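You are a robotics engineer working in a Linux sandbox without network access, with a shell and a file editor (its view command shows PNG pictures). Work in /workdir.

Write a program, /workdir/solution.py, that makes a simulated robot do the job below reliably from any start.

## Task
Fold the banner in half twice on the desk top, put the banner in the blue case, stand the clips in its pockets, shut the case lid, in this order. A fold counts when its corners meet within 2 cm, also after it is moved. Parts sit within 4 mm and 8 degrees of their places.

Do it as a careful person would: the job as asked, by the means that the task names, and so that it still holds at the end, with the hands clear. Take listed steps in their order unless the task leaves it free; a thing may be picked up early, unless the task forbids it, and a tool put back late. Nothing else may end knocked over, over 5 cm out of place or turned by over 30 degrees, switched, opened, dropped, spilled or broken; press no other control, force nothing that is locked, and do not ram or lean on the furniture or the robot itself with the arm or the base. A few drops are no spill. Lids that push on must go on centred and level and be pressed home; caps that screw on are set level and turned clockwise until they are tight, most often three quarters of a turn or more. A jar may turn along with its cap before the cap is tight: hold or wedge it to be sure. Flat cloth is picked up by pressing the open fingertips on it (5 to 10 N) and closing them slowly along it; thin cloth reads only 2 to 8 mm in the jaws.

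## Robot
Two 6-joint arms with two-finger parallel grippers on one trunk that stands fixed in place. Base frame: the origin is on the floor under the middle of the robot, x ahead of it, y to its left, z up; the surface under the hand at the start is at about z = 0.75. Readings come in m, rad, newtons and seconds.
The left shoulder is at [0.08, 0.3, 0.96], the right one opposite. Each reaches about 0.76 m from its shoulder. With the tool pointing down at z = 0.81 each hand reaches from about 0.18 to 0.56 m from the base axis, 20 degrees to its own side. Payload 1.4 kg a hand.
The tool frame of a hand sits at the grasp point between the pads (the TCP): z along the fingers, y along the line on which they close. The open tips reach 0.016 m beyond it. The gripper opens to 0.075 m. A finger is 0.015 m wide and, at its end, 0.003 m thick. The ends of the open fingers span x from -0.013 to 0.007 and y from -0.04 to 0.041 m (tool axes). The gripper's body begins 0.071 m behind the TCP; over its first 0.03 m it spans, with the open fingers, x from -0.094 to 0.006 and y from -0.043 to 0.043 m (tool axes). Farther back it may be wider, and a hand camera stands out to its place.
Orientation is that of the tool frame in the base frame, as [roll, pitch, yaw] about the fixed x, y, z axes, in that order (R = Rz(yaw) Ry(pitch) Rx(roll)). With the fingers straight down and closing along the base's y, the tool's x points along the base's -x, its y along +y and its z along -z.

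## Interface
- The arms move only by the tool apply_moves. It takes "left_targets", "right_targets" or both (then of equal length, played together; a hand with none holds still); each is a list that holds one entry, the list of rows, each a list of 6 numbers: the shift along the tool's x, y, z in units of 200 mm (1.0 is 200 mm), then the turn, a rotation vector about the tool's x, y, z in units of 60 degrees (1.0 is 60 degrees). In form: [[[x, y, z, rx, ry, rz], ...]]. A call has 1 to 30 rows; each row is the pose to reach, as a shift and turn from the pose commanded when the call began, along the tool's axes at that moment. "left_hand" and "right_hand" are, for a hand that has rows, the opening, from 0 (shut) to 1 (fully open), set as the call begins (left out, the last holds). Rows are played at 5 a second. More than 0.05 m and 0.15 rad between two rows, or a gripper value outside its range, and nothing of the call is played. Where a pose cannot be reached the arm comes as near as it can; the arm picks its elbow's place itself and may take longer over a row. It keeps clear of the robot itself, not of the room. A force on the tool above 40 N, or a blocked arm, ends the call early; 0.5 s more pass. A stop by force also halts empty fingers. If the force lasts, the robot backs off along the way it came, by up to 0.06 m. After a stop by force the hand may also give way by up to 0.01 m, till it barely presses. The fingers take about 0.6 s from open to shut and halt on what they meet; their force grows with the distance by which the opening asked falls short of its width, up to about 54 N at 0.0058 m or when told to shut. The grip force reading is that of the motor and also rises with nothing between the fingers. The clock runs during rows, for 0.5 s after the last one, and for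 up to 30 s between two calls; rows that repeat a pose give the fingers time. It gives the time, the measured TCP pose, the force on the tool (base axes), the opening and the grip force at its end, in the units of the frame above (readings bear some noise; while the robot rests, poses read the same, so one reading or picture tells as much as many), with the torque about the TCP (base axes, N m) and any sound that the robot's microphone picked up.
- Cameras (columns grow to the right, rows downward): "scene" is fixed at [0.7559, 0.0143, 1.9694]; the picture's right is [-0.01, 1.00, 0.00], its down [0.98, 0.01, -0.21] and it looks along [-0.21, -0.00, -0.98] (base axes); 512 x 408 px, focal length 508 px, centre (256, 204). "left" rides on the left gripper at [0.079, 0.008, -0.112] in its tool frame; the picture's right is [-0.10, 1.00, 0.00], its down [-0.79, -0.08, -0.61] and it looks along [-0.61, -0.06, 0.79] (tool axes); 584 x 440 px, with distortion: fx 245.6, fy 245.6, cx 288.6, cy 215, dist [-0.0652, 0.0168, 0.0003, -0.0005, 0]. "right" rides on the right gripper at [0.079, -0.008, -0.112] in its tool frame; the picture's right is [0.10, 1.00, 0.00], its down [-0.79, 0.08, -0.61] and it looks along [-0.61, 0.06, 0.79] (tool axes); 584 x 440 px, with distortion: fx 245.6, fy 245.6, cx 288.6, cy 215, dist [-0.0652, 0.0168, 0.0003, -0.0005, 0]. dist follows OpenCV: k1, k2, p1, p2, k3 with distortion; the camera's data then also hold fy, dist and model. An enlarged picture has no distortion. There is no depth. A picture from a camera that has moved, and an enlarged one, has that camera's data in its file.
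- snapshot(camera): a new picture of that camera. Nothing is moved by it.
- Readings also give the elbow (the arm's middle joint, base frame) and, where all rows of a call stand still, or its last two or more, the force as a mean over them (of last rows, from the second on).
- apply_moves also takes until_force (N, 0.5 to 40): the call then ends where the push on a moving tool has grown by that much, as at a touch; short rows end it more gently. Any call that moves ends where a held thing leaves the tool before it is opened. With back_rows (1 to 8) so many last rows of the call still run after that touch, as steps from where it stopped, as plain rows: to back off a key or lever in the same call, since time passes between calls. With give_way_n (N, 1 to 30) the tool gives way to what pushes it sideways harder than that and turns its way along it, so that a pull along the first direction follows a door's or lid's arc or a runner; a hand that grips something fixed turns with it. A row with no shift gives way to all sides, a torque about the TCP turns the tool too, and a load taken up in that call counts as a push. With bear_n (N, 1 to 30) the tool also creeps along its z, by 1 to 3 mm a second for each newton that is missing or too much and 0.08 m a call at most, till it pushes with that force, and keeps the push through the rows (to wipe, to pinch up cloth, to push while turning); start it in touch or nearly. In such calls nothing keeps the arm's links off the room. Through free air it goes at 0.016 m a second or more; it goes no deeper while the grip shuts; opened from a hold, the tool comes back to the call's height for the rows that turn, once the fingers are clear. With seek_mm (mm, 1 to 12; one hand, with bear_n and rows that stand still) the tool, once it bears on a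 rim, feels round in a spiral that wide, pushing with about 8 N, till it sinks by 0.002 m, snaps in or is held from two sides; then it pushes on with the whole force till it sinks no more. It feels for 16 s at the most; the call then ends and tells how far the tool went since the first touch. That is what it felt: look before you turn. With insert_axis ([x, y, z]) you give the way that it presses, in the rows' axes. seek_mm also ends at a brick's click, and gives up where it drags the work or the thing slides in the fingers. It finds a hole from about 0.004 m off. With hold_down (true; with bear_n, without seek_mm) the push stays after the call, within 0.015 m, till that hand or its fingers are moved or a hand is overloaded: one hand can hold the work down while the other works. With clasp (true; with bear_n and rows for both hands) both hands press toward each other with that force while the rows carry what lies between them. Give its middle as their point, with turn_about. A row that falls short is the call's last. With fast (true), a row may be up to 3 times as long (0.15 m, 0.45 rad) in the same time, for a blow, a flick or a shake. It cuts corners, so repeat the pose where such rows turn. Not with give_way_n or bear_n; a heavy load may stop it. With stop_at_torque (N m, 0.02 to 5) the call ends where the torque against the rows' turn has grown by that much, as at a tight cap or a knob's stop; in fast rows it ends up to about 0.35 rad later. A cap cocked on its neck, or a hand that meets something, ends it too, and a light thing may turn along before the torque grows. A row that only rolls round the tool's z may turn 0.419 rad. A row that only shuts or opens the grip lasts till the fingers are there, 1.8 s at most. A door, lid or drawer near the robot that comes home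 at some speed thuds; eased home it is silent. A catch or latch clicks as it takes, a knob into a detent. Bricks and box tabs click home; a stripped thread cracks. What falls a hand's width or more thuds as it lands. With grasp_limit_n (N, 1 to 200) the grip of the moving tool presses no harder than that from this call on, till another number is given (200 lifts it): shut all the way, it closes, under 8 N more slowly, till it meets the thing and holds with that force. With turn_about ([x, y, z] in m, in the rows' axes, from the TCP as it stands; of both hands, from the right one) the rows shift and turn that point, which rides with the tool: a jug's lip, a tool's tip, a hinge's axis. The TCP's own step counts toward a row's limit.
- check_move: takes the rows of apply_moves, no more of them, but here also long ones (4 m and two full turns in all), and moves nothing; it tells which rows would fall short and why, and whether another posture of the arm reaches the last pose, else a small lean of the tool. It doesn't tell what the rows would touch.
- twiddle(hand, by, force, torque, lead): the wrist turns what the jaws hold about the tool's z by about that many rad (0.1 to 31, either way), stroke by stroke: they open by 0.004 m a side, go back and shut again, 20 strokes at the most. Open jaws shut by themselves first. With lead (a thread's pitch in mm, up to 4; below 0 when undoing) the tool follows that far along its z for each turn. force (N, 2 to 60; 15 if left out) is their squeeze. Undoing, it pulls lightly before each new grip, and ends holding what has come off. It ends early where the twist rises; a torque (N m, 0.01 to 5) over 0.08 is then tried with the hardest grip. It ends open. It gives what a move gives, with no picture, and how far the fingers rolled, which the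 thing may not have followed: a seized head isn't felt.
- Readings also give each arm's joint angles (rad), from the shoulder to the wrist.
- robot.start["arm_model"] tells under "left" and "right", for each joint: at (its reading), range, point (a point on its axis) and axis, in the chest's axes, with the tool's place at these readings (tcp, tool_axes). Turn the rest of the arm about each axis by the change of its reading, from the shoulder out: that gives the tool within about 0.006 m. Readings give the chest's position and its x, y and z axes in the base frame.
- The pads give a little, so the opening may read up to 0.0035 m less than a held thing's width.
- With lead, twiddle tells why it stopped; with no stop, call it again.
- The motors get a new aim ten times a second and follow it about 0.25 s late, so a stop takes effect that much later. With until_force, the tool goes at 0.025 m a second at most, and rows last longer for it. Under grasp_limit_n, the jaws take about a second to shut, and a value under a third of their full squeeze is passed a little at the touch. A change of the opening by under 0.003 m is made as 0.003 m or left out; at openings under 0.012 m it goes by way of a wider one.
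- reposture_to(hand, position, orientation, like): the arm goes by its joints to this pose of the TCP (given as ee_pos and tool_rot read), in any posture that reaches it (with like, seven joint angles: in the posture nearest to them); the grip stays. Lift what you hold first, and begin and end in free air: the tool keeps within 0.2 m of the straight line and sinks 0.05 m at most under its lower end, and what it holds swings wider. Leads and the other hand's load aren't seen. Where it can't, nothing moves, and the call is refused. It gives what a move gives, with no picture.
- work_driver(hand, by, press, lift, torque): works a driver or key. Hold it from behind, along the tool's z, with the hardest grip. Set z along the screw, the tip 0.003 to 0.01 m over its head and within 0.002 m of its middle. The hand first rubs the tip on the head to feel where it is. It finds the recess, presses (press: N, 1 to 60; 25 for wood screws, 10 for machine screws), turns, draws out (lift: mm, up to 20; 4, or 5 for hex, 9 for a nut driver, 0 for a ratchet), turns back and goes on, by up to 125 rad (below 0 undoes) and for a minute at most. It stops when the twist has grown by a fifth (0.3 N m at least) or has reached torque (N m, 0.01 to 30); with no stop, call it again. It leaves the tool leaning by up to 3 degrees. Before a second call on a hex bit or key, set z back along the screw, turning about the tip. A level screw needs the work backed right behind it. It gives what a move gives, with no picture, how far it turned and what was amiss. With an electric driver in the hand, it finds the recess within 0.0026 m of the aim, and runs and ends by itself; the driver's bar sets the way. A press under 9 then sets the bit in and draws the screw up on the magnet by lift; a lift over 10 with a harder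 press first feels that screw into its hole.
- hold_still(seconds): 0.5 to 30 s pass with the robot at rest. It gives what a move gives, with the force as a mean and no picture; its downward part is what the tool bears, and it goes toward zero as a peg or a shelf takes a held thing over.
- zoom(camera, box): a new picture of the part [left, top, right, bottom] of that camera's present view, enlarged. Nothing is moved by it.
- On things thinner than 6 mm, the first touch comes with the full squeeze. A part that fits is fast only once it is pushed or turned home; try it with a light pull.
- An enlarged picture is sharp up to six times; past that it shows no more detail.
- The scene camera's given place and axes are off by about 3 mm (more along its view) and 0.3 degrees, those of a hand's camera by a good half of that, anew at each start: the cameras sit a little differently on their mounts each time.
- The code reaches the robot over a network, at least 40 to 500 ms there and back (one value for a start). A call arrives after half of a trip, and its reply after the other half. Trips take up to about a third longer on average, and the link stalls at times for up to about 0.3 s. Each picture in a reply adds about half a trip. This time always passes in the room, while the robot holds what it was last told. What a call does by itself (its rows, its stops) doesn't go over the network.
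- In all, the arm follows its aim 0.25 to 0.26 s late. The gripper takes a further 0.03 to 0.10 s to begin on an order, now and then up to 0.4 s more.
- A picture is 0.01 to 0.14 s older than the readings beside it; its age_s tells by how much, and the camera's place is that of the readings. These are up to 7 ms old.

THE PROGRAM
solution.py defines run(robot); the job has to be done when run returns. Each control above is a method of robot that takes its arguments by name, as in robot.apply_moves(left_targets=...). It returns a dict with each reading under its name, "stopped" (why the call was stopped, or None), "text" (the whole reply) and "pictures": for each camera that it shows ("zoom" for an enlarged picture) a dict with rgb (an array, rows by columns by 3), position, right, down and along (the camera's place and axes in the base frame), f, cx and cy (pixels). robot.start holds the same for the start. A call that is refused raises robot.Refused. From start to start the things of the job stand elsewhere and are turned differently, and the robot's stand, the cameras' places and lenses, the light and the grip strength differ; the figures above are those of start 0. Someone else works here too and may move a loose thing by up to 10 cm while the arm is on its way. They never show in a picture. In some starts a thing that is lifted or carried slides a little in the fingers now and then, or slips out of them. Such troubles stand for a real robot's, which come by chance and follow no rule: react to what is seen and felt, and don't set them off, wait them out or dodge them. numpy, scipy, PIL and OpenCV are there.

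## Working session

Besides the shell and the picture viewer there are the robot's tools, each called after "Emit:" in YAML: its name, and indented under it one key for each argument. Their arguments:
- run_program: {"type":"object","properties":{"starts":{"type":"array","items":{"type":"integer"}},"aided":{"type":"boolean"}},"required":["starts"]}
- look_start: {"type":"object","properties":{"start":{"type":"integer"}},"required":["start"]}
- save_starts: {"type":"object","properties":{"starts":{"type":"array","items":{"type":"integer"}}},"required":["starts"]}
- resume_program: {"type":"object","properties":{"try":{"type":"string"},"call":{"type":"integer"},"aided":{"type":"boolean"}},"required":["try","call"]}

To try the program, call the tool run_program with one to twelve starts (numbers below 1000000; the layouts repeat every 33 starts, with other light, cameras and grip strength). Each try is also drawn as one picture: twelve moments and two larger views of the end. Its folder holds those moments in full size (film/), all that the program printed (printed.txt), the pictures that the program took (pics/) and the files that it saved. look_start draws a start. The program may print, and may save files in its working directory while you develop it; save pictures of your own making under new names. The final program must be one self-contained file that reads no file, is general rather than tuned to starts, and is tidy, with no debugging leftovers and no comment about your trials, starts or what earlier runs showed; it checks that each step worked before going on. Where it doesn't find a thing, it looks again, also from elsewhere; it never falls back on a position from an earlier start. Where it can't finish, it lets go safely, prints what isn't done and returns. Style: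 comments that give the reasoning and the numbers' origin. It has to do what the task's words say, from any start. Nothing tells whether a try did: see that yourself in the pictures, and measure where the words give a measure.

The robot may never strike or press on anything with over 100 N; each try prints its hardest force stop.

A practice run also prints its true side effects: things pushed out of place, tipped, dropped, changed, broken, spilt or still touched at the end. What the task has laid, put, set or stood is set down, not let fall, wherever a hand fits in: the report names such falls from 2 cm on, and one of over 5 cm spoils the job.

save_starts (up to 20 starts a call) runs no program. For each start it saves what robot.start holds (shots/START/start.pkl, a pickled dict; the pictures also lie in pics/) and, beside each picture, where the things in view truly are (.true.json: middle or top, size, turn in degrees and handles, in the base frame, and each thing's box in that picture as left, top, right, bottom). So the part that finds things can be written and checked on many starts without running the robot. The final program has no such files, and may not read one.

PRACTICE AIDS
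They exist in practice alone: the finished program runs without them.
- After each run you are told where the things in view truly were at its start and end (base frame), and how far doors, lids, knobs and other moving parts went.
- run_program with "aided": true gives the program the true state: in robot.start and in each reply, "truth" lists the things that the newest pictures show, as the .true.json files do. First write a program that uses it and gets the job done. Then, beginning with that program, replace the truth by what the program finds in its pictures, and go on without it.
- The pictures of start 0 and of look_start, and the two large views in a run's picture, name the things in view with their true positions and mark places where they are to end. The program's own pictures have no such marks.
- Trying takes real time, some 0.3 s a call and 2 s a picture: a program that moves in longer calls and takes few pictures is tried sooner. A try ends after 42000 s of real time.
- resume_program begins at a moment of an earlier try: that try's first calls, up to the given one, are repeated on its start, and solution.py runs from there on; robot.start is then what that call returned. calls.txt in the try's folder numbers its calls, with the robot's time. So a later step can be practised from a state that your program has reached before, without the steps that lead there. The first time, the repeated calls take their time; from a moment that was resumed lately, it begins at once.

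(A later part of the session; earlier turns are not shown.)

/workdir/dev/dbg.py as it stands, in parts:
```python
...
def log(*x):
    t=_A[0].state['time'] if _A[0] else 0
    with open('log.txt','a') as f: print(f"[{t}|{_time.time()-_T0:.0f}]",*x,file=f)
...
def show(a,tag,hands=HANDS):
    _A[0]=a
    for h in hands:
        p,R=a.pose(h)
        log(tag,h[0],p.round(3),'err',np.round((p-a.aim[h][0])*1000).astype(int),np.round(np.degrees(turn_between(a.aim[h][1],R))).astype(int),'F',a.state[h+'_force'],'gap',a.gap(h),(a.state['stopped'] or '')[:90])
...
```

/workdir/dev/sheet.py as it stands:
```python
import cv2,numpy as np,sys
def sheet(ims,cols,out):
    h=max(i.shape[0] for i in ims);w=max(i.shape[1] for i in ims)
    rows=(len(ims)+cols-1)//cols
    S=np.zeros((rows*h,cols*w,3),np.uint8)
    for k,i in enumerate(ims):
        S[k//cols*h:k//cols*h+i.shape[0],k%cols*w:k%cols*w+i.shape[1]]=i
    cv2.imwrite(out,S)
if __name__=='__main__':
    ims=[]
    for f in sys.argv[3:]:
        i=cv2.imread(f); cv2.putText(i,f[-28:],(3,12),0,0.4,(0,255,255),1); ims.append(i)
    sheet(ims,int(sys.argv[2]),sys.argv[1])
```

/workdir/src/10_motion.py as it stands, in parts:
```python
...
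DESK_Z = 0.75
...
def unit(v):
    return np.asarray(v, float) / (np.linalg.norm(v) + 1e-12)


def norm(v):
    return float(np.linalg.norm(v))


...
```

View /workdir/v/a.png

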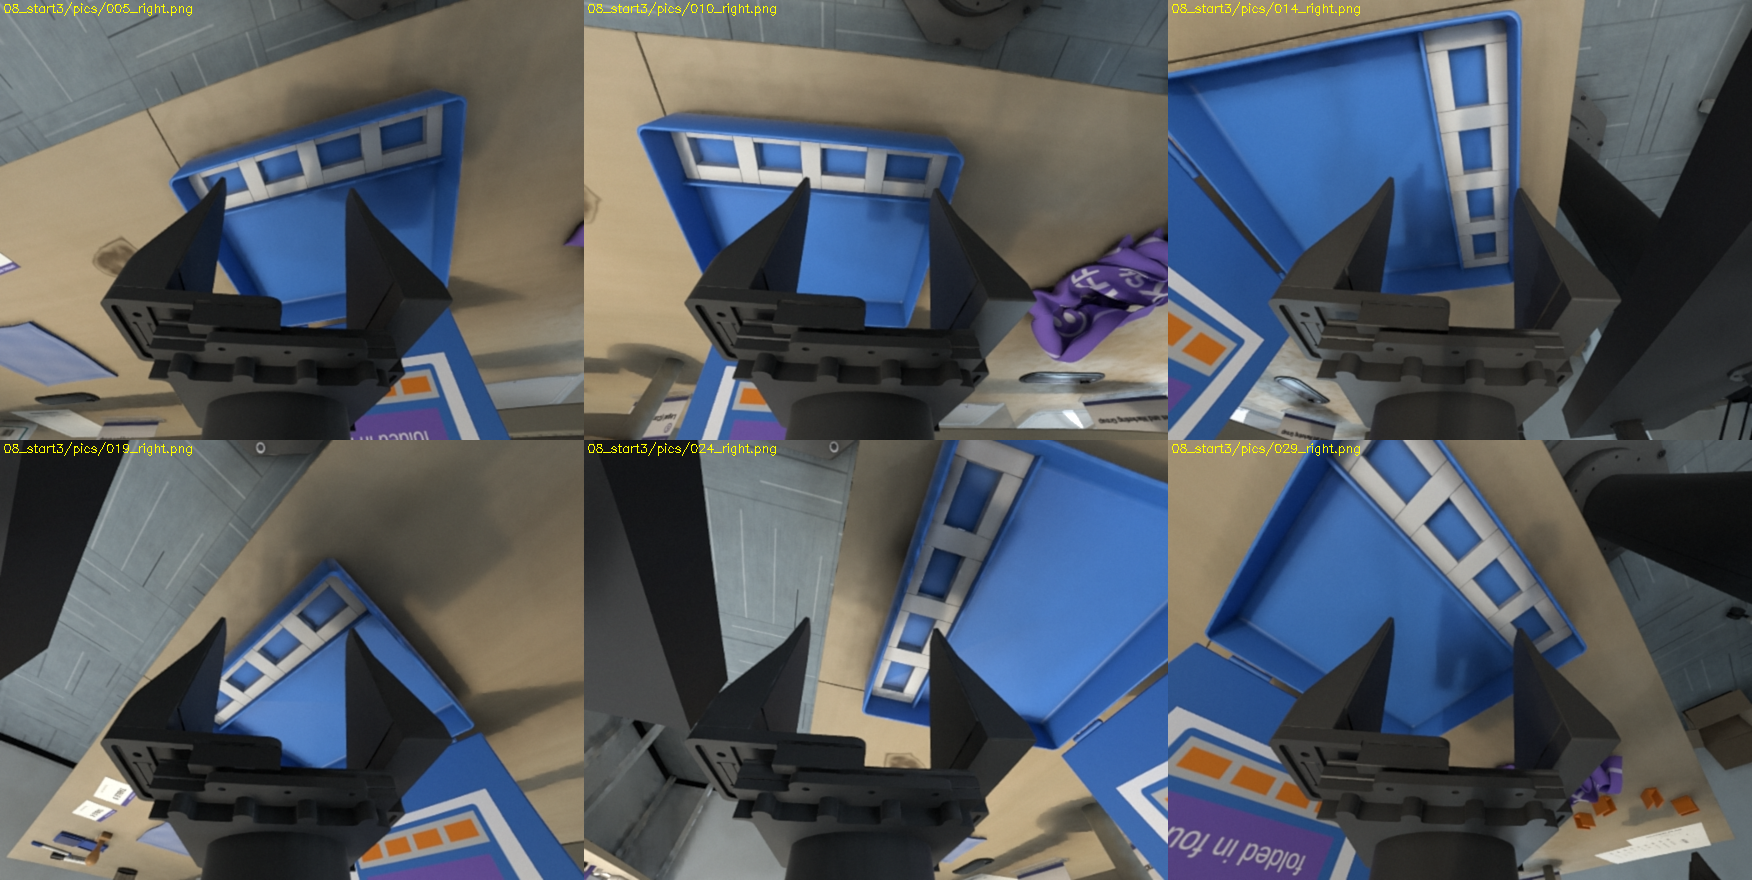

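```bash
cd /workdir
cat > src/20_pictures.py <<'E'
# ---------------------------------------------------------------------------------------------
# Pictures
# ---------------------------------------------------------------------------------------------


class Camera:
    """A picture together with the place that it was taken from."""

    def __init__(self, picture):
        self.rgb = np.asarray(picture["rgb"])
        self.position = np.array(picture["position"], float)
        self.axes = np.array([picture["right"], picture["down"], picture["along"]], float).T
        self.focal = np.array([picture["f"], picture.get("fy", picture["f"])], float)
        # The given centre counts from the picture's corner, the pixel indices from a pixel's middle.
        self.centre = np.array([picture["cx"], picture["cy"]], float) - 0.5
        self.lens = np.array(picture.get("dist", np.zeros(5)), float)

    def pixels(self, points):
        local = (np.asarray(points) - self.position) @ self.axes
        depth = np.maximum(local[..., 2], 1e-3)
        x, y = np.clip(local[..., 0] / depth, -3, 3), np.clip(local[..., 1] / depth, -3, 3)
        k1, k2, p1, p2, k3 = self.lens
        r2 = x * x + y * y
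        radial = 1 + r2 * (k1 + r2 * (k2 + r2 * k3))
        bent = np.stack([x * radial + 2 * p1 * x * y + p2 * (r2 + 2 * x * x),
                         y * radial + p1 * (r2 + 2 * y * y) + 2 * p2 * x * y], -1)
        return bent * self.focal + self.centre

    def rays(self, pixels):
        flat = ((np.asarray(pixels, float) - self.centre) / self.focal).reshape(-1, 1, 2)
        straight = cv2.undistortPoints(flat, np.eye(3), self.lens).reshape(-1, 2)
        return np.column_stack([straight, np.ones(len(straight))]) @ self.axes.T

    def on_plane(self, pixels, height):
        rays = self.rays(pixels)
        reach = (DESK_Z + height - self.position[2]) / np.minimum(rays[:, 2], -1e-3)
        return (self.position + rays * reach[:, None])[:, :2]

    def sample(self, image, points, outside=0):
        """The values of an image of this camera where the points (an array of rows and columns) show."""
        where = self.pixels(points).astype(np.float32)
        return cv2.remap(image, where[..., 0], where[..., 1], cv2.INTER_LINEAR, borderValue=(outside,) * 4)


def tints(rgb):
    """Logarithmic red-to-green and blue-to-green ratios, which shadows leave alone, and the brightness."""
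    logs = np.log(cv2.GaussianBlur(rgb.astype(np.float32), (0, 0), 0.6) + 6)
    return logs[..., 0] - logs[..., 1], logs[..., 2] - logs[..., 1], logs.mean(-1)
E
cat > dev/colstat.py <<'E'
exec(open('src/10_motion.py').read());exec(open('src/20_pictures.py').read())
import pickle,json,glob
np.set_printoptions(precision=2,suppress=True,linewidth=200)
H=np.zeros((300,300))
for s in range(33):
    d=pickle.load(open(f'shots/{s}/start.pkl','rb')); out=[]
    for cam in('scene','left','right'):
        c=Camera(d['pictures'][cam]); r,b,v=tints(c.rgb)
        def med(m): return np.array([np.median(r[m]),np.median(b[m]),np.exp(np.median(v[m]))/100]) if m.sum()>30 else ''
        if cam=='scene':
            T={t['name']:t for t in json.load(open(f'shots/{s}/pics/000_scene.true.json'))['things']}
            x0,y0,x1,y1=T['banner']['box']; box=np.zeros(r.shape,bool); box[y0:y1,x0:x1]=1
            out+=['desk',med(box&(b<0)),'pur',med(box&(b>.45)),'or',med((r>.5)&(b<-.6)),'blu',med((r<-.35)&(b>.35))]
        elif cam=='left': out+=['L desk',med((b<0)&(v>4.3)&(r<.4)),'pur',med((b>.45)&(r>0.1))]
        h=np.histogram2d(r.ravel(),b.ravel(),300,[[-1.5,1.5],[-1.5,1.5]])[0]; H+=h
    if s%2==0 or s in(9,13,29): print(s,*out)
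im=cv2.applyColorMap((np.log1p(H)/np.log1p(H.max())*255).astype(np.uint8),cv2.COLORMAP_JET); im=cv2.resize(im,None,fx=2,fy=2,interpolation=0)
for k in range(0,600,100): cv2.line(im,(k,0),(k,600),(255,255,255),1); cv2.line(im,(0,k),(600,k),(255,255,255),1)
cv2.imwrite('v/a.png',im)
E
python3 dev/colstat.py
```

```text
0 desk [ 0.11 -0.21  0.83] pur [0.25 0.62 0.74] or [ 0.6  -0.86  0.55] blu [-0.4   0.43  0.75] L desk [ 0.1  -0.22  0.99] pur [0.25 0.65 0.55]
2 desk [ 0.05 -0.07  0.87] pur [0.19 0.72 0.68] or  blu [-0.46  0.54  0.68] L desk [ 0.07 -0.14  1.09] pur [0.2  0.71 0.53]
4 desk [ 0.15 -0.23  0.81] pur [0.28 0.6  0.72] or [ 0.6  -0.83  0.62] blu [-0.43  0.49  0.84] L desk [ 0.07 -0.22  1.03] pur [0.23 0.63 0.49]
6 desk [ 0.08 -0.13  1.04] pur [0.21 0.7  0.81] or [ 0.61 -0.81  0.49] blu [-0.39  0.5   0.86] L desk [ 0.08 -0.14  1.09] pur [0.22 0.7  0.75]
8 desk [ 0.16 -0.22  0.83] pur [0.29 0.62 0.77] or [ 0.64 -0.85  0.64] blu [-0.46  0.47  0.76] L desk [ 0.09 -0.18  1.13] pur [0.22 0.69 0.79]
9 desk [ 0.07 -0.14  0.97] pur [0.21 0.66 0.84] or [ 0.58 -0.82  0.62] blu [-0.51  0.53  0.81] L desk [ 0.06 -0.16  0.92] pur [0.23 0.7  0.39]
10 desk [ 0.14 -0.24  0.86] pur [0.27 0.6  0.78] or [ 0.59 -0.74  0.8 ] blu [-0.45  0.44  0.78] L desk [ 0.11 -0.21  1.  ] pur [0.28 0.63 0.54]
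12 desk [ 0.11 -0.2   1.05] pur [0.24 0.62 0.93] or [ 0.57 -0.84  0.74] blu [-0.42  0.45  0.88] L desk [ 0.09 -0.19  1.1 ] pur [0.24 0.64 0.78]
13 desk [ 0.12 -0.12  1.13] pur [0.24 0.67 0.99] or [ 0.59 -0.78  0.8 ] blu [-0.41  0.56  1.04] L desk [ 0.04 -0.08  1.2 ] pur [0.19 0.74 0.72]
14 desk [ 0.06 -0.14  0.93] pur [0.18 0.68 0.73] or [ 0.59 -0.92  0.67] blu [-0.56  0.53  0.8 ] L desk [ 0.06 -0.16  1.17] pur [0.21 0.67 0.65]
16 desk [ 0.12 -0.18  0.76] pur [0.26 0.63 0.68] or [ 0.62 -0.88  0.53] blu [-0.39  0.47  0.91] L desk [ 0.04 -0.17  1.25] pur [0.16 0.71 0.67]
18 desk [ 0.05 -0.13  1.12] pur [0.19 0.68 0.93] or [ 0.58 -0.81  0.62] blu [-0.39  0.47  1.13] L desk [ 0.06 -0.15  0.98] pur [0.2  0.69 0.65]
20 desk [ 0.11 -0.14  0.86] pur [0.24 0.67 0.79] or [ 0.62 -0.97  0.58] blu [-0.52  0.54  0.73] L desk [ 0.11 -0.16  0.97] pur [0.24 0.71 0.48]
22 desk [ 0.13 -0.2   0.77] pur [0.27 0.61 0.73] or [ 0.6  -0.77  0.63] blu [-0.42  0.46  0.57] L desk [ 0.09 -0.17  1.08] pur [0.25 0.62 0.73]
24 desk [ 0.12 -0.17  0.88] pur [0.27 0.63 0.78] or [ 0.59 -0.76  0.41] blu [-0.37  0.48  0.87] L desk [ 0.12 -0.2   1.01] pur [0.25 0.66 0.64]
26 desk [ 0.16 -0.2   0.75] pur [0.29 0.63 0.61] or [ 0.62 -0.79  0.57] blu [-0.45  0.48  0.57] L desk [ 0.11 -0.16  1.12] pur [0.25 0.68 0.67]
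28 desk [ 0.08 -0.1   1.06] pur [0.21 0.7  0.91] or [ 0.59 -0.8   0.76] blu [-0.41  0.52  0.84] L desk [ 0.06 -0.11  1.12] pur [0.22 0.76 0.46]
29 desk [ 0.03 -0.11  0.69] pur [0.17 0.69 0.74] or [ 0.59 -0.94  0.56] blu [-0.46  0.48  0.75] L desk [ 0.08 -0.18  1.11] pur [0.19 0.67 0.74]
30 desk [ 0.09 -0.1   0.72] pur [0.23 0.7  0.67] or [ 0.61 -0.78  0.61] blu [-0.53  0.56  0.69] L desk [ 0.07 -0.1   1.  ] pur [0.2  0.73 0.51]
32 desk [ 0.13 -0.13  1.14] pur [0.26 0.69 1.01] or [ 0.61 -0.87  0.78] blu [-0.5   0.55  0.93] L desk [ 0.11 -0.14  1.23] pur [0.26 0.69 0.81]
```

View /workdir/v/a.png

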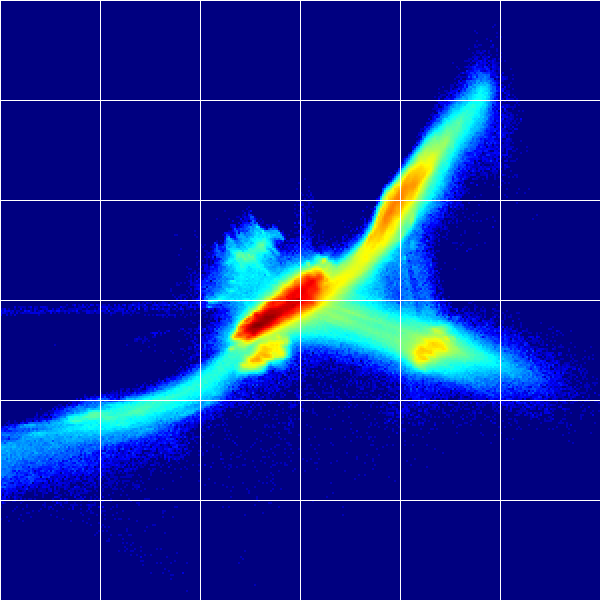

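```bash
cd /workdir; cat >> src/20_pictures.py <<'E'


def purpleness(rgb):
    """About 0.55 on the banner's ground, 0.15 on its print and near 0 on desk, robot, case and clips."""
    red, blue, _ = tints(rgb)
    return np.where(blue > -0.05, 0.55 * blue + 0.83 * red, np.minimum(0.55 * blue + 0.83 * red, 0)).astype(np.float32)


def disc(radius):
    return cv2.getStructuringElement(cv2.MORPH_ELLIPSE, (2 * radius + 1, 2 * radius + 1))


class Chart:
    """A level rectangle over the desk as a grid of cells: rows run along x, columns along y."""

    def __init__(self, low, high, height=0.0, cell=0.001):
        self.low, self.cell = np.array(low, float), cell
        x, y = (np.arange(low[k], high[k], cell) for k in (0, 1))
        self.points = np.stack([*np.meshgrid(x, y, indexing="ij"), np.full((len(x), len(y)), DESK_Z + height)], -1)

    def read(self, image, places):
        """An image's values at places on the desk."""
        cells = (np.asarray(places) - self.low) / self.cell
        return ndimage.map_coordinates(image, np.moveaxis(cells, -1, 0), order=1)

    def outline(self, mask):
        """The longest outline in a mask, counterclockwise on the desk."""
        contours, _ = cv2.findContours(mask.astype(np.uint8), cv2.RETR_EXTERNAL, cv2.CHAIN_APPROX_NONE)
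        line = self.low + max(contours, key=len)[:, 0, ::-1] * self.cell
        return line if cv2.contourArea(line.astype(np.float32), True) > 0 else line[::-1]
E
cat > src/30_bannerview.py <<'E'
# ---------------------------------------------------------------------------------------------
# Seeing the banner
# ---------------------------------------------------------------------------------------------

# Measured on the flat banner: its sides, and the middle of the pale stripe inside each short side.
LONG, SHORT, STRIPE = 0.36, 0.28, 0.028


class Tip:
    """A pointed place of the banner's outline, with the two edges that leave it."""

    def __init__(self, place, edges):
        self.place, self.edges = place, edges
        self.inward = unit(edges[0] + edges[1])
        self.angle = float(np.arccos(np.clip(edges[0] @ edges[1], -1, 1)))
        self.stripe = 0.0  # how clearly the stripe lies as it does at a true corner, 0 to 1
        self.long_edge = None


class BannerView:
    """The banner's outline on the desk and the tips of that outline, from one picture."""

    def __init__(self, camera, low, high, blind=None):
        self.chart = chart = Chart(low, high, 0.002)
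        self.tint = camera.sample(purpleness(camera.rgb), chart.points)
        if blind is not None:
            self.tint[blind(chart.points)] = 0
        ground = cv2.morphologyEx((self.tint > 0.3).astype(np.uint8), cv2.MORPH_OPEN, disc(1))
        # The print is too pale to tell from the floor by itself, but it is never far from the ground colour.
        mask = ground | (cv2.morphologyEx(ground, cv2.MORPH_CLOSE, disc(11)) & (self.tint > 0.06))
        labels, count = ndimage.label(ndimage.binary_fill_holes(cv2.morphologyEx(mask, cv2.MORPH_CLOSE, disc(2))))
        sizes = np.bincount(labels.ravel(), minlength=2)[1:]
        self.mask = labels == 1 + sizes.argmax()
        self.area = sizes.max() * chart.cell**2
        self.found = self.area > 4e-4
        self.tips = []
        if self.found:
            self.middle = chart.points[self.mask][:, :2].mean(0)
            self.line = self._even(chart.outline(self.mask))
            self._find_tips()

    @staticmethod
    def _even(line):
        """The outline smoothed and with one point for each millimetre."""
        line = ndimage.gaussian_filter1d(line, 1.5, axis=0, mode="wrap")
        line = np.vstack([line, line[:1]])
        run = np.append(0, np.cumsum(np.linalg.norm(np.diff(line, axis=0), axis=1)))
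        steps = np.arange(0, run[-1], 0.001)
        return np.column_stack([np.interp(steps, run, line[:, k]) for k in (0, 1)])

    def _find_tips(self):
        line = self.line
        ahead, behind = np.roll(line, -18, 0) - line, np.roll(line, 18, 0) - line
        opening = (np.arctan2(behind[:, 1], behind[:, 0]) - np.arctan2(ahead[:, 1], ahead[:, 0])) % (2 * np.pi)
        sharpest = (opening == ndimage.minimum_filter1d(opening, 31, mode="wrap")) & (opening < np.radians(140))
        for index in np.flatnonzero(sharpest):
            sides = [line[(index + sign * np.arange(5, 26)) % len(line)] for sign in (1, -1)]
            edges = [unit(side[10:].mean(0) - side[:10].mean(0)) for side in sides]
            tip = Tip(line[index], edges)
            if np.radians(55) < tip.angle < np.radians(125):
                along = np.linalg.solve(np.array([edges[0], -edges[1]]).T, sides[1].mean(0) - sides[0].mean(0))
                meeting = sides[0].mean(0) + along[0] * edges[0]
                if norm(meeting - tip.place) < 0.007:
                    tip.place = meeting
                    self._find_stripe(tip)
            self.tips.append(tip)

    def _find_stripe(self, tip):
        """A true corner, unlike a fold, has the stripe beside one edge, ending on the other."""
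        sideways = np.linspace(0.006, 0.022, 5)[:, None]
        depths = np.arange(0.005, 0.056, 0.001)
        for long_edge, short_edge in (tip.edges, tip.edges[::-1]):
            patch = tip.place + sideways[..., None] * short_edge + depths[None, :, None] * long_edge
            inside = self.chart.read(self.mask.astype(np.float32), patch) > 0.5
            pale = ((self.chart.read(self.tint, patch) < 0.4) & inside).mean(0)
            dark = ((self.chart.read(self.tint, patch) > 0.4) & inside).mean(0)
            for middle in np.arange(STRIPE - 0.009, STRIPE + 0.005, 0.001):
                off = depths - middle
                score = min(pale[abs(off) < 0.0015].mean(), dark[off < -0.008].mean(),
                            dark[(off > 0.008) & (off < 0.016)].mean())
                if score > tip.stripe:
                    tip.stripe, tip.long_edge = score, long_edge
E
cat > dev/tv.py <<'E'
import glob,json,pickle,sys,os
sys.path.insert(0,'/workdir/dev')
from sheet import sheet
for f in sorted(glob.glob('/workdir/src/*.py')): exec(open(f).read())
np.set_printoptions(precision=3,suppress=True,linewidth=200)
def load(png):
    d=json.load(open(png[:-4]+'.json')); d['rgb']=cv2.imread(png)[...,::-1]; return Camera(d)
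def draw_view(c,v,label=''):
    im=np.ascontiguousarray(c.sample(c.rgb,v.chart.points)[...,::-1])
    px=lambda p:tuple(int(round(x)) for x in ((p-v.chart.low)/v.chart.cell)[::-1])
    if v.found:
        for p in v.line[::2]: cv2.circle(im,px(p),0,(0,255,0),-1)
        for t in v.tips:
            col=(0,0,255) if t.stripe>0.6 else (0,255,255)
            for e in t.edges: cv2.line(im,px(t.place),px(t.place+e*(0.05 if e is t.long_edge and t.stripe>.6 else 0.02)),col,1)
            cv2.putText(im,f'{np.degrees(t.angle):.0f}/{t.stripe:.1f}',px(t.place-0.012*t.inward),0,0.4,col,1)
    cv2.putText(im,label+f' A={v.area:.3f}',(3,12),0,0.45,(255,255,255),1)
    return im
E
cat > dev/t1.py <<'E'
exec(open('/workdir/dev/tv.py').read())
ims=[]
for f in sorted(glob.glob('runs/006*/pics/*zoom.png')+glob.glob('runs/007*/pics/009_zoom.png')+glob.glob('runs/007*/pics/02[56]_zoom.png')+['runs/004_start0/pics/002_zoom.png'])[:12]:
    c=load(f); v=BannerView(c,[.2,-.2],[.75,.35]); m=v.middle
    v=BannerView(c,m-[.22,.25],m+[.22,.25]); ims.append(draw_view(c,v,f[5:16]))
sheet(ims,3,'v/a.png')
E
python3 dev/t1.py
```

```text
(no output)
```

View /workdir/v/a.png

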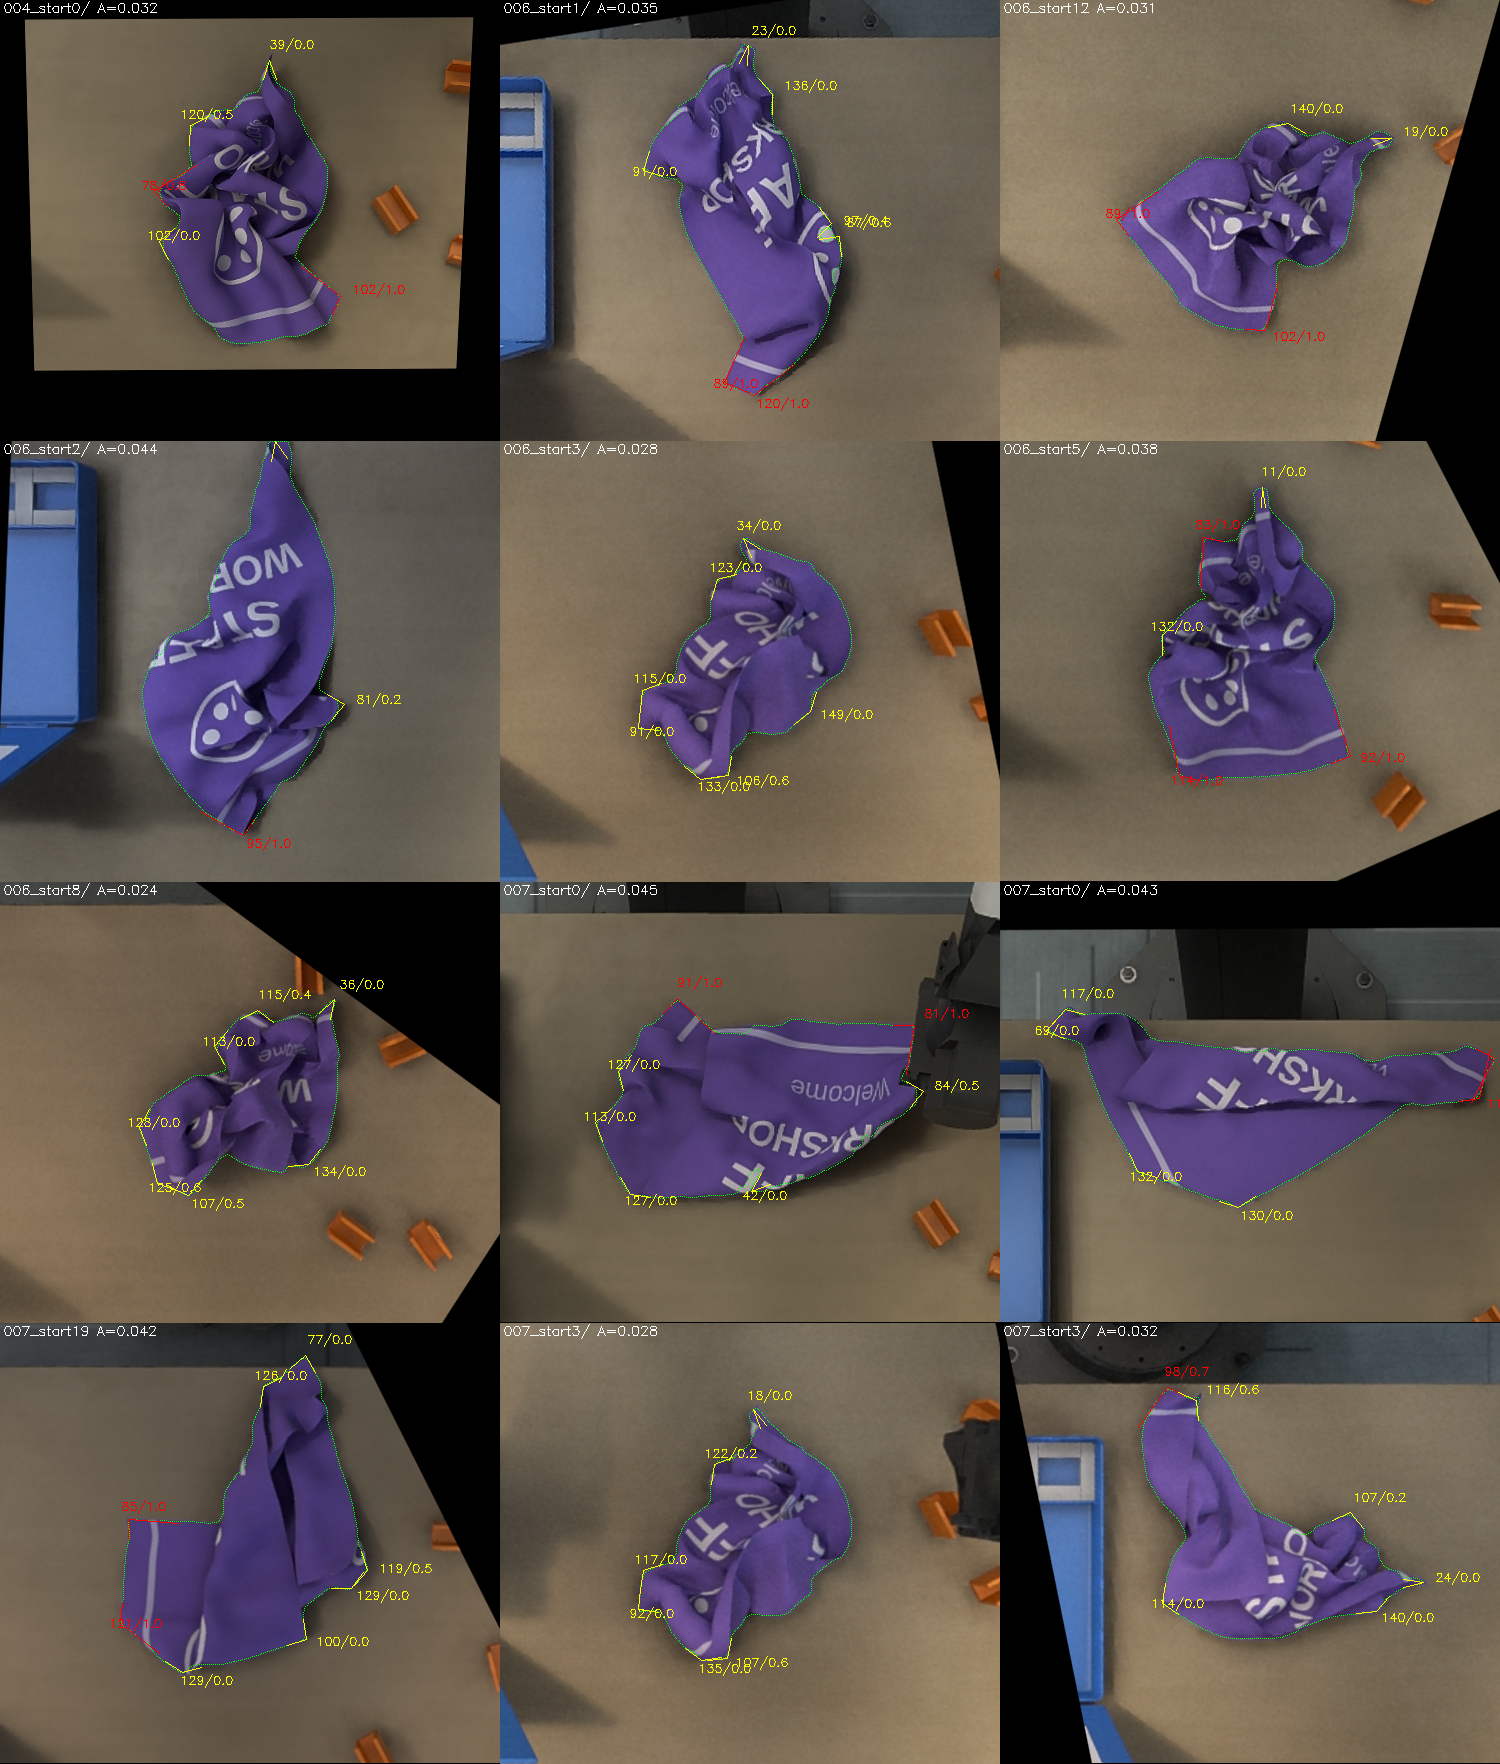

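```bash
cd /workdir && ls && cat src/10_motion.py
```

```text
dev
pics
runs
shots
solution.py
src
start0
v
import numpy as np
import cv2
from scipy import ndimage
from scipy.optimize import least_squares
from scipy.spatial.transform import Rotation

# ---------------------------------------------------------------------------------------------
# Geometry of the arms
# ---------------------------------------------------------------------------------------------

HANDS = ("left", "right")
SIDE = {"left": 1.0, "right": -1.0}
OTHER = {"left": "right", "right": "left"}
DESK_Z = 0.75
TIP = 0.016  # the fingertips reach this far beyond the TCP
FULL_GAP = 0.075
UP = np.array([0.0, 0.0, 1.0])
POINTING_DOWN = np.diag([-1.0, 1.0, -1.0])

# Link sizes and joint ranges, read off robot.start["arm_model"].
ARM_ROOT = {hand: np.array([0.06, 0.3 * SIDE[hand]]) for hand in HANDS}
SHOULDER_OUT, SHOULDER_Z = 0.02, 0.96
UPPER_ARM, FOREARM, WRIST_LINK, ELBOW_ZERO = 0.264, 0.2523, 0.074, 0.240
WRIST_TO_TCP = np.array([0.0437, 0.0, 0.1664])
JOINT_LOW = np.array([-2.58, -1.536, 0.30, -1.536, -1.536, -2.059])
JOINT_HIGH = np.array([2.58, 2.059, 3.054, 1.536, 1.536, 2.059])


class Trouble(Exception):
    """A step failed in a way that the program cannot mend."""


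def unit(v):
    return np.asarray(v, float) / (np.linalg.norm(v) + 1e-12)


def norm(v):
    return float(np.linalg.norm(v))


def wrap(angle, period=2 * np.pi):
    return (angle + period / 2) % period - period / 2


def bearing(v):
    return float(np.arctan2(v[1], v[0]))


def heading(angle):
    return np.array([np.cos(angle), np.sin(angle)])


def across(v):
    """The plane vector v turned a quarter turn to the left."""
    return np.array([-v[1], v[0]])


def at(xy, height):
    """The point this high above the desk."""
    return np.array([xy[0], xy[1], DESK_Z + height])


def turn(rotvec):
    return Rotation.from_rotvec(rotvec).as_matrix()


def turn_between(a, b):
    """Rotation vector, in base axes, that takes orientation a to b."""
    return Rotation.from_matrix(b @ a.T).as_rotvec()


def tool(yaw, tilt=0.0, toward=None):
    """Fingers down, closing across the direction yaw, then swung out by tilt toward a bearing."""
    toward = yaw if toward is None else toward
    axis = np.array([np.sin(toward), -np.cos(toward), 0.0])
    return turn(axis * tilt) @ turn(UP * yaw) @ POINTING_DOWN


def outward(hand, point):
    """The bearing of a point as seen from the arm's first joint."""
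    return bearing(np.asarray(point)[:2] - ARM_ROOT[hand])


def joints_for(hand, position, axes):
    """Inverse kinematics: the six joint angles, and by how far (m) the pose is beyond the stretched arm."""
    wrist = position - axes @ WRIST_TO_TCP
    swing = outward(hand, wrist)
    local = turn(-UP * swing) @ axes
    sideways = np.arcsin(np.clip(local[1, 2], -1, 1))
    pitch = np.arctan2(local[0, 2], local[2, 2]) % (2 * np.pi)
    roll = bearing(((turn([0, pitch, 0]) @ turn([-sideways, 0, 0])).T @ local)[:, 0])
    out = norm(wrist[:2] - ARM_ROOT[hand]) - SHOULDER_OUT - WRIST_LINK * np.sin(pitch)
    up = wrist[2] - SHOULDER_Z - WRIST_LINK * np.cos(pitch)
    span = np.hypot(out, up)
    bend = np.arccos(np.clip((span**2 - UPPER_ARM**2 - FOREARM**2) / (2 * UPPER_ARM * FOREARM), -1, 1))
    shoulder = np.arctan2(out, up) - np.arctan2(FOREARM * np.sin(bend), UPPER_ARM + FOREARM * np.cos(bend))
    elbow = bend + ELBOW_ZERO
    joints = np.array([swing, shoulder, elbow, wrap(pitch - shoulder - elbow), sideways, roll])
    return joints, max(0.0, span - UPPER_ARM - FOREARM)


def pose_for(hand, joints):
    """Forward kinematics."""
    swing, shoulder, elbow, wrist, sideways, roll = joints
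    slopes = np.array([shoulder, shoulder + elbow - ELBOW_ZERO, shoulder + elbow + wrist])
    links = np.array([UPPER_ARM, FOREARM, WRIST_LINK])
    centre = np.append(ARM_ROOT[hand] + heading(swing) * (SHOULDER_OUT + links @ np.sin(slopes)),
                       SHOULDER_Z + links @ np.cos(slopes))
    axes = turn(UP * swing) @ turn([0, slopes[2], 0]) @ turn([-sideways, 0, 0]) @ turn(UP * roll)
    return centre + axes @ WRIST_TO_TCP, axes


def jacobian(hand, joints):
    """Shift and turn of the tool (rows) for each joint (columns)."""
    position, axes = pose_for(hand, joints)
    nudged = [pose_for(hand, joints + 1e-5 * step) for step in np.eye(6)]
    return np.array([np.append(p - position, turn_between(axes, r)) for p, r in nudged]).T / 1e-5


def joint_room(hand, position, axes):
    """How far (rad) the joint nearest to a limit stays from it at this pose; below 0 if out of reach."""
    joints, beyond = joints_for(hand, position, axes)
    return float(np.minimum(joints - JOINT_LOW, JOINT_HIGH - joints).min()) - 10 * beyond


def blend(a, b, share):
    return a[0] + (b[0] - a[0]) * share, turn(turn_between(a[1], b[1]) * share) @ a[1]


class Arms:
    """Turns poses in the base frame into the relative rows that apply_moves takes."""

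    def __init__(self, robot):
        self.robot = robot
        self.state = robot.start
        self.aim = {hand: self.pose(hand) for hand in HANDS}

    def pose(self, hand):
        axes = Rotation.from_euler("xyz", self.state[hand + "_tool_rot"]).as_matrix()
        return np.array(self.state[hand + "_ee_pos"]), axes

    def gap(self, hand):
        return self.state[hand + "_finger_gap"]

    def play(self, rows, gaps=None, **options):
        """One call. After a stop or a feeling move the command is no longer known, so the reading stands in."""
        request = {}
        for hand, poses in rows.items():
            origin, axes = self.aim[hand]
            request[hand + "_targets"] = [[
                (axes.T @ (p - origin) / 0.2).tolist() + (axes.T @ turn_between(axes, r) / (np.pi / 3)).tolist()
                for p, r in poses]]
        for hand, gap in (gaps or {}).items():
            request[hand + "_hand"] = float(np.clip(gap / FULL_GAP, 0, 1))
        self.state = self.robot.apply_moves(**request, **options)
        unknown = self.state["stopped"] or "bear_n" in options or "give_way_n" in options
        for hand, poses in rows.items():
            self.aim[hand] = self.pose(hand) if unknown else poses[-1]
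        return self.state["stopped"]

    def follow(self, paths, speed=0.24, gaps=None, wait=0, **options):
        """Move the hands in step through their waypoints; speed is in m/s, or a list with one for each leg."""
        legs = len(next(iter(paths.values())))
        speeds = np.broadcast_to(speed, legs)
        rows = {hand: [] for hand in paths}
        for leg in range(legs):
            ends = {hand: (path[leg - 1] if leg else self.aim[hand], path[leg]) for hand, path in paths.items()}
            # Rows last 0.2 s and may turn 3 rad for each metre that they may shift.
            length = max(max(norm(b[0] - a[0]), norm(turn_between(a[1], b[1])) / 3) for a, b in ends.values())
            count = max(1, int(np.ceil(length / (0.2 * speeds[leg]))))
            for hand, (a, b) in ends.items():
                rows[hand] += [blend(a, b, (k + 1) / count) for k in range(count)]
        for poses in rows.values():
            poses += [poses[-1]] * wait
        if speeds.max() > 0.245:
            options["fast"] = True
        for first in range(0, len(next(iter(rows.values()))), 30):
            stopped = self.play({hand: poses[first:first + 30] for hand, poses in rows.items()}, gaps, **options)
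            if stopped:
                return stopped
        return None

    def go(self, hand, *waypoints, gap=None, **options):
        return self.follow({hand: list(waypoints)}, gaps=None if gap is None else {hand: gap}, **options)

    def grip(self, gaps, **options):
        return self.play({hand: [self.aim[hand]] for hand in gaps}, gaps, **options)
```

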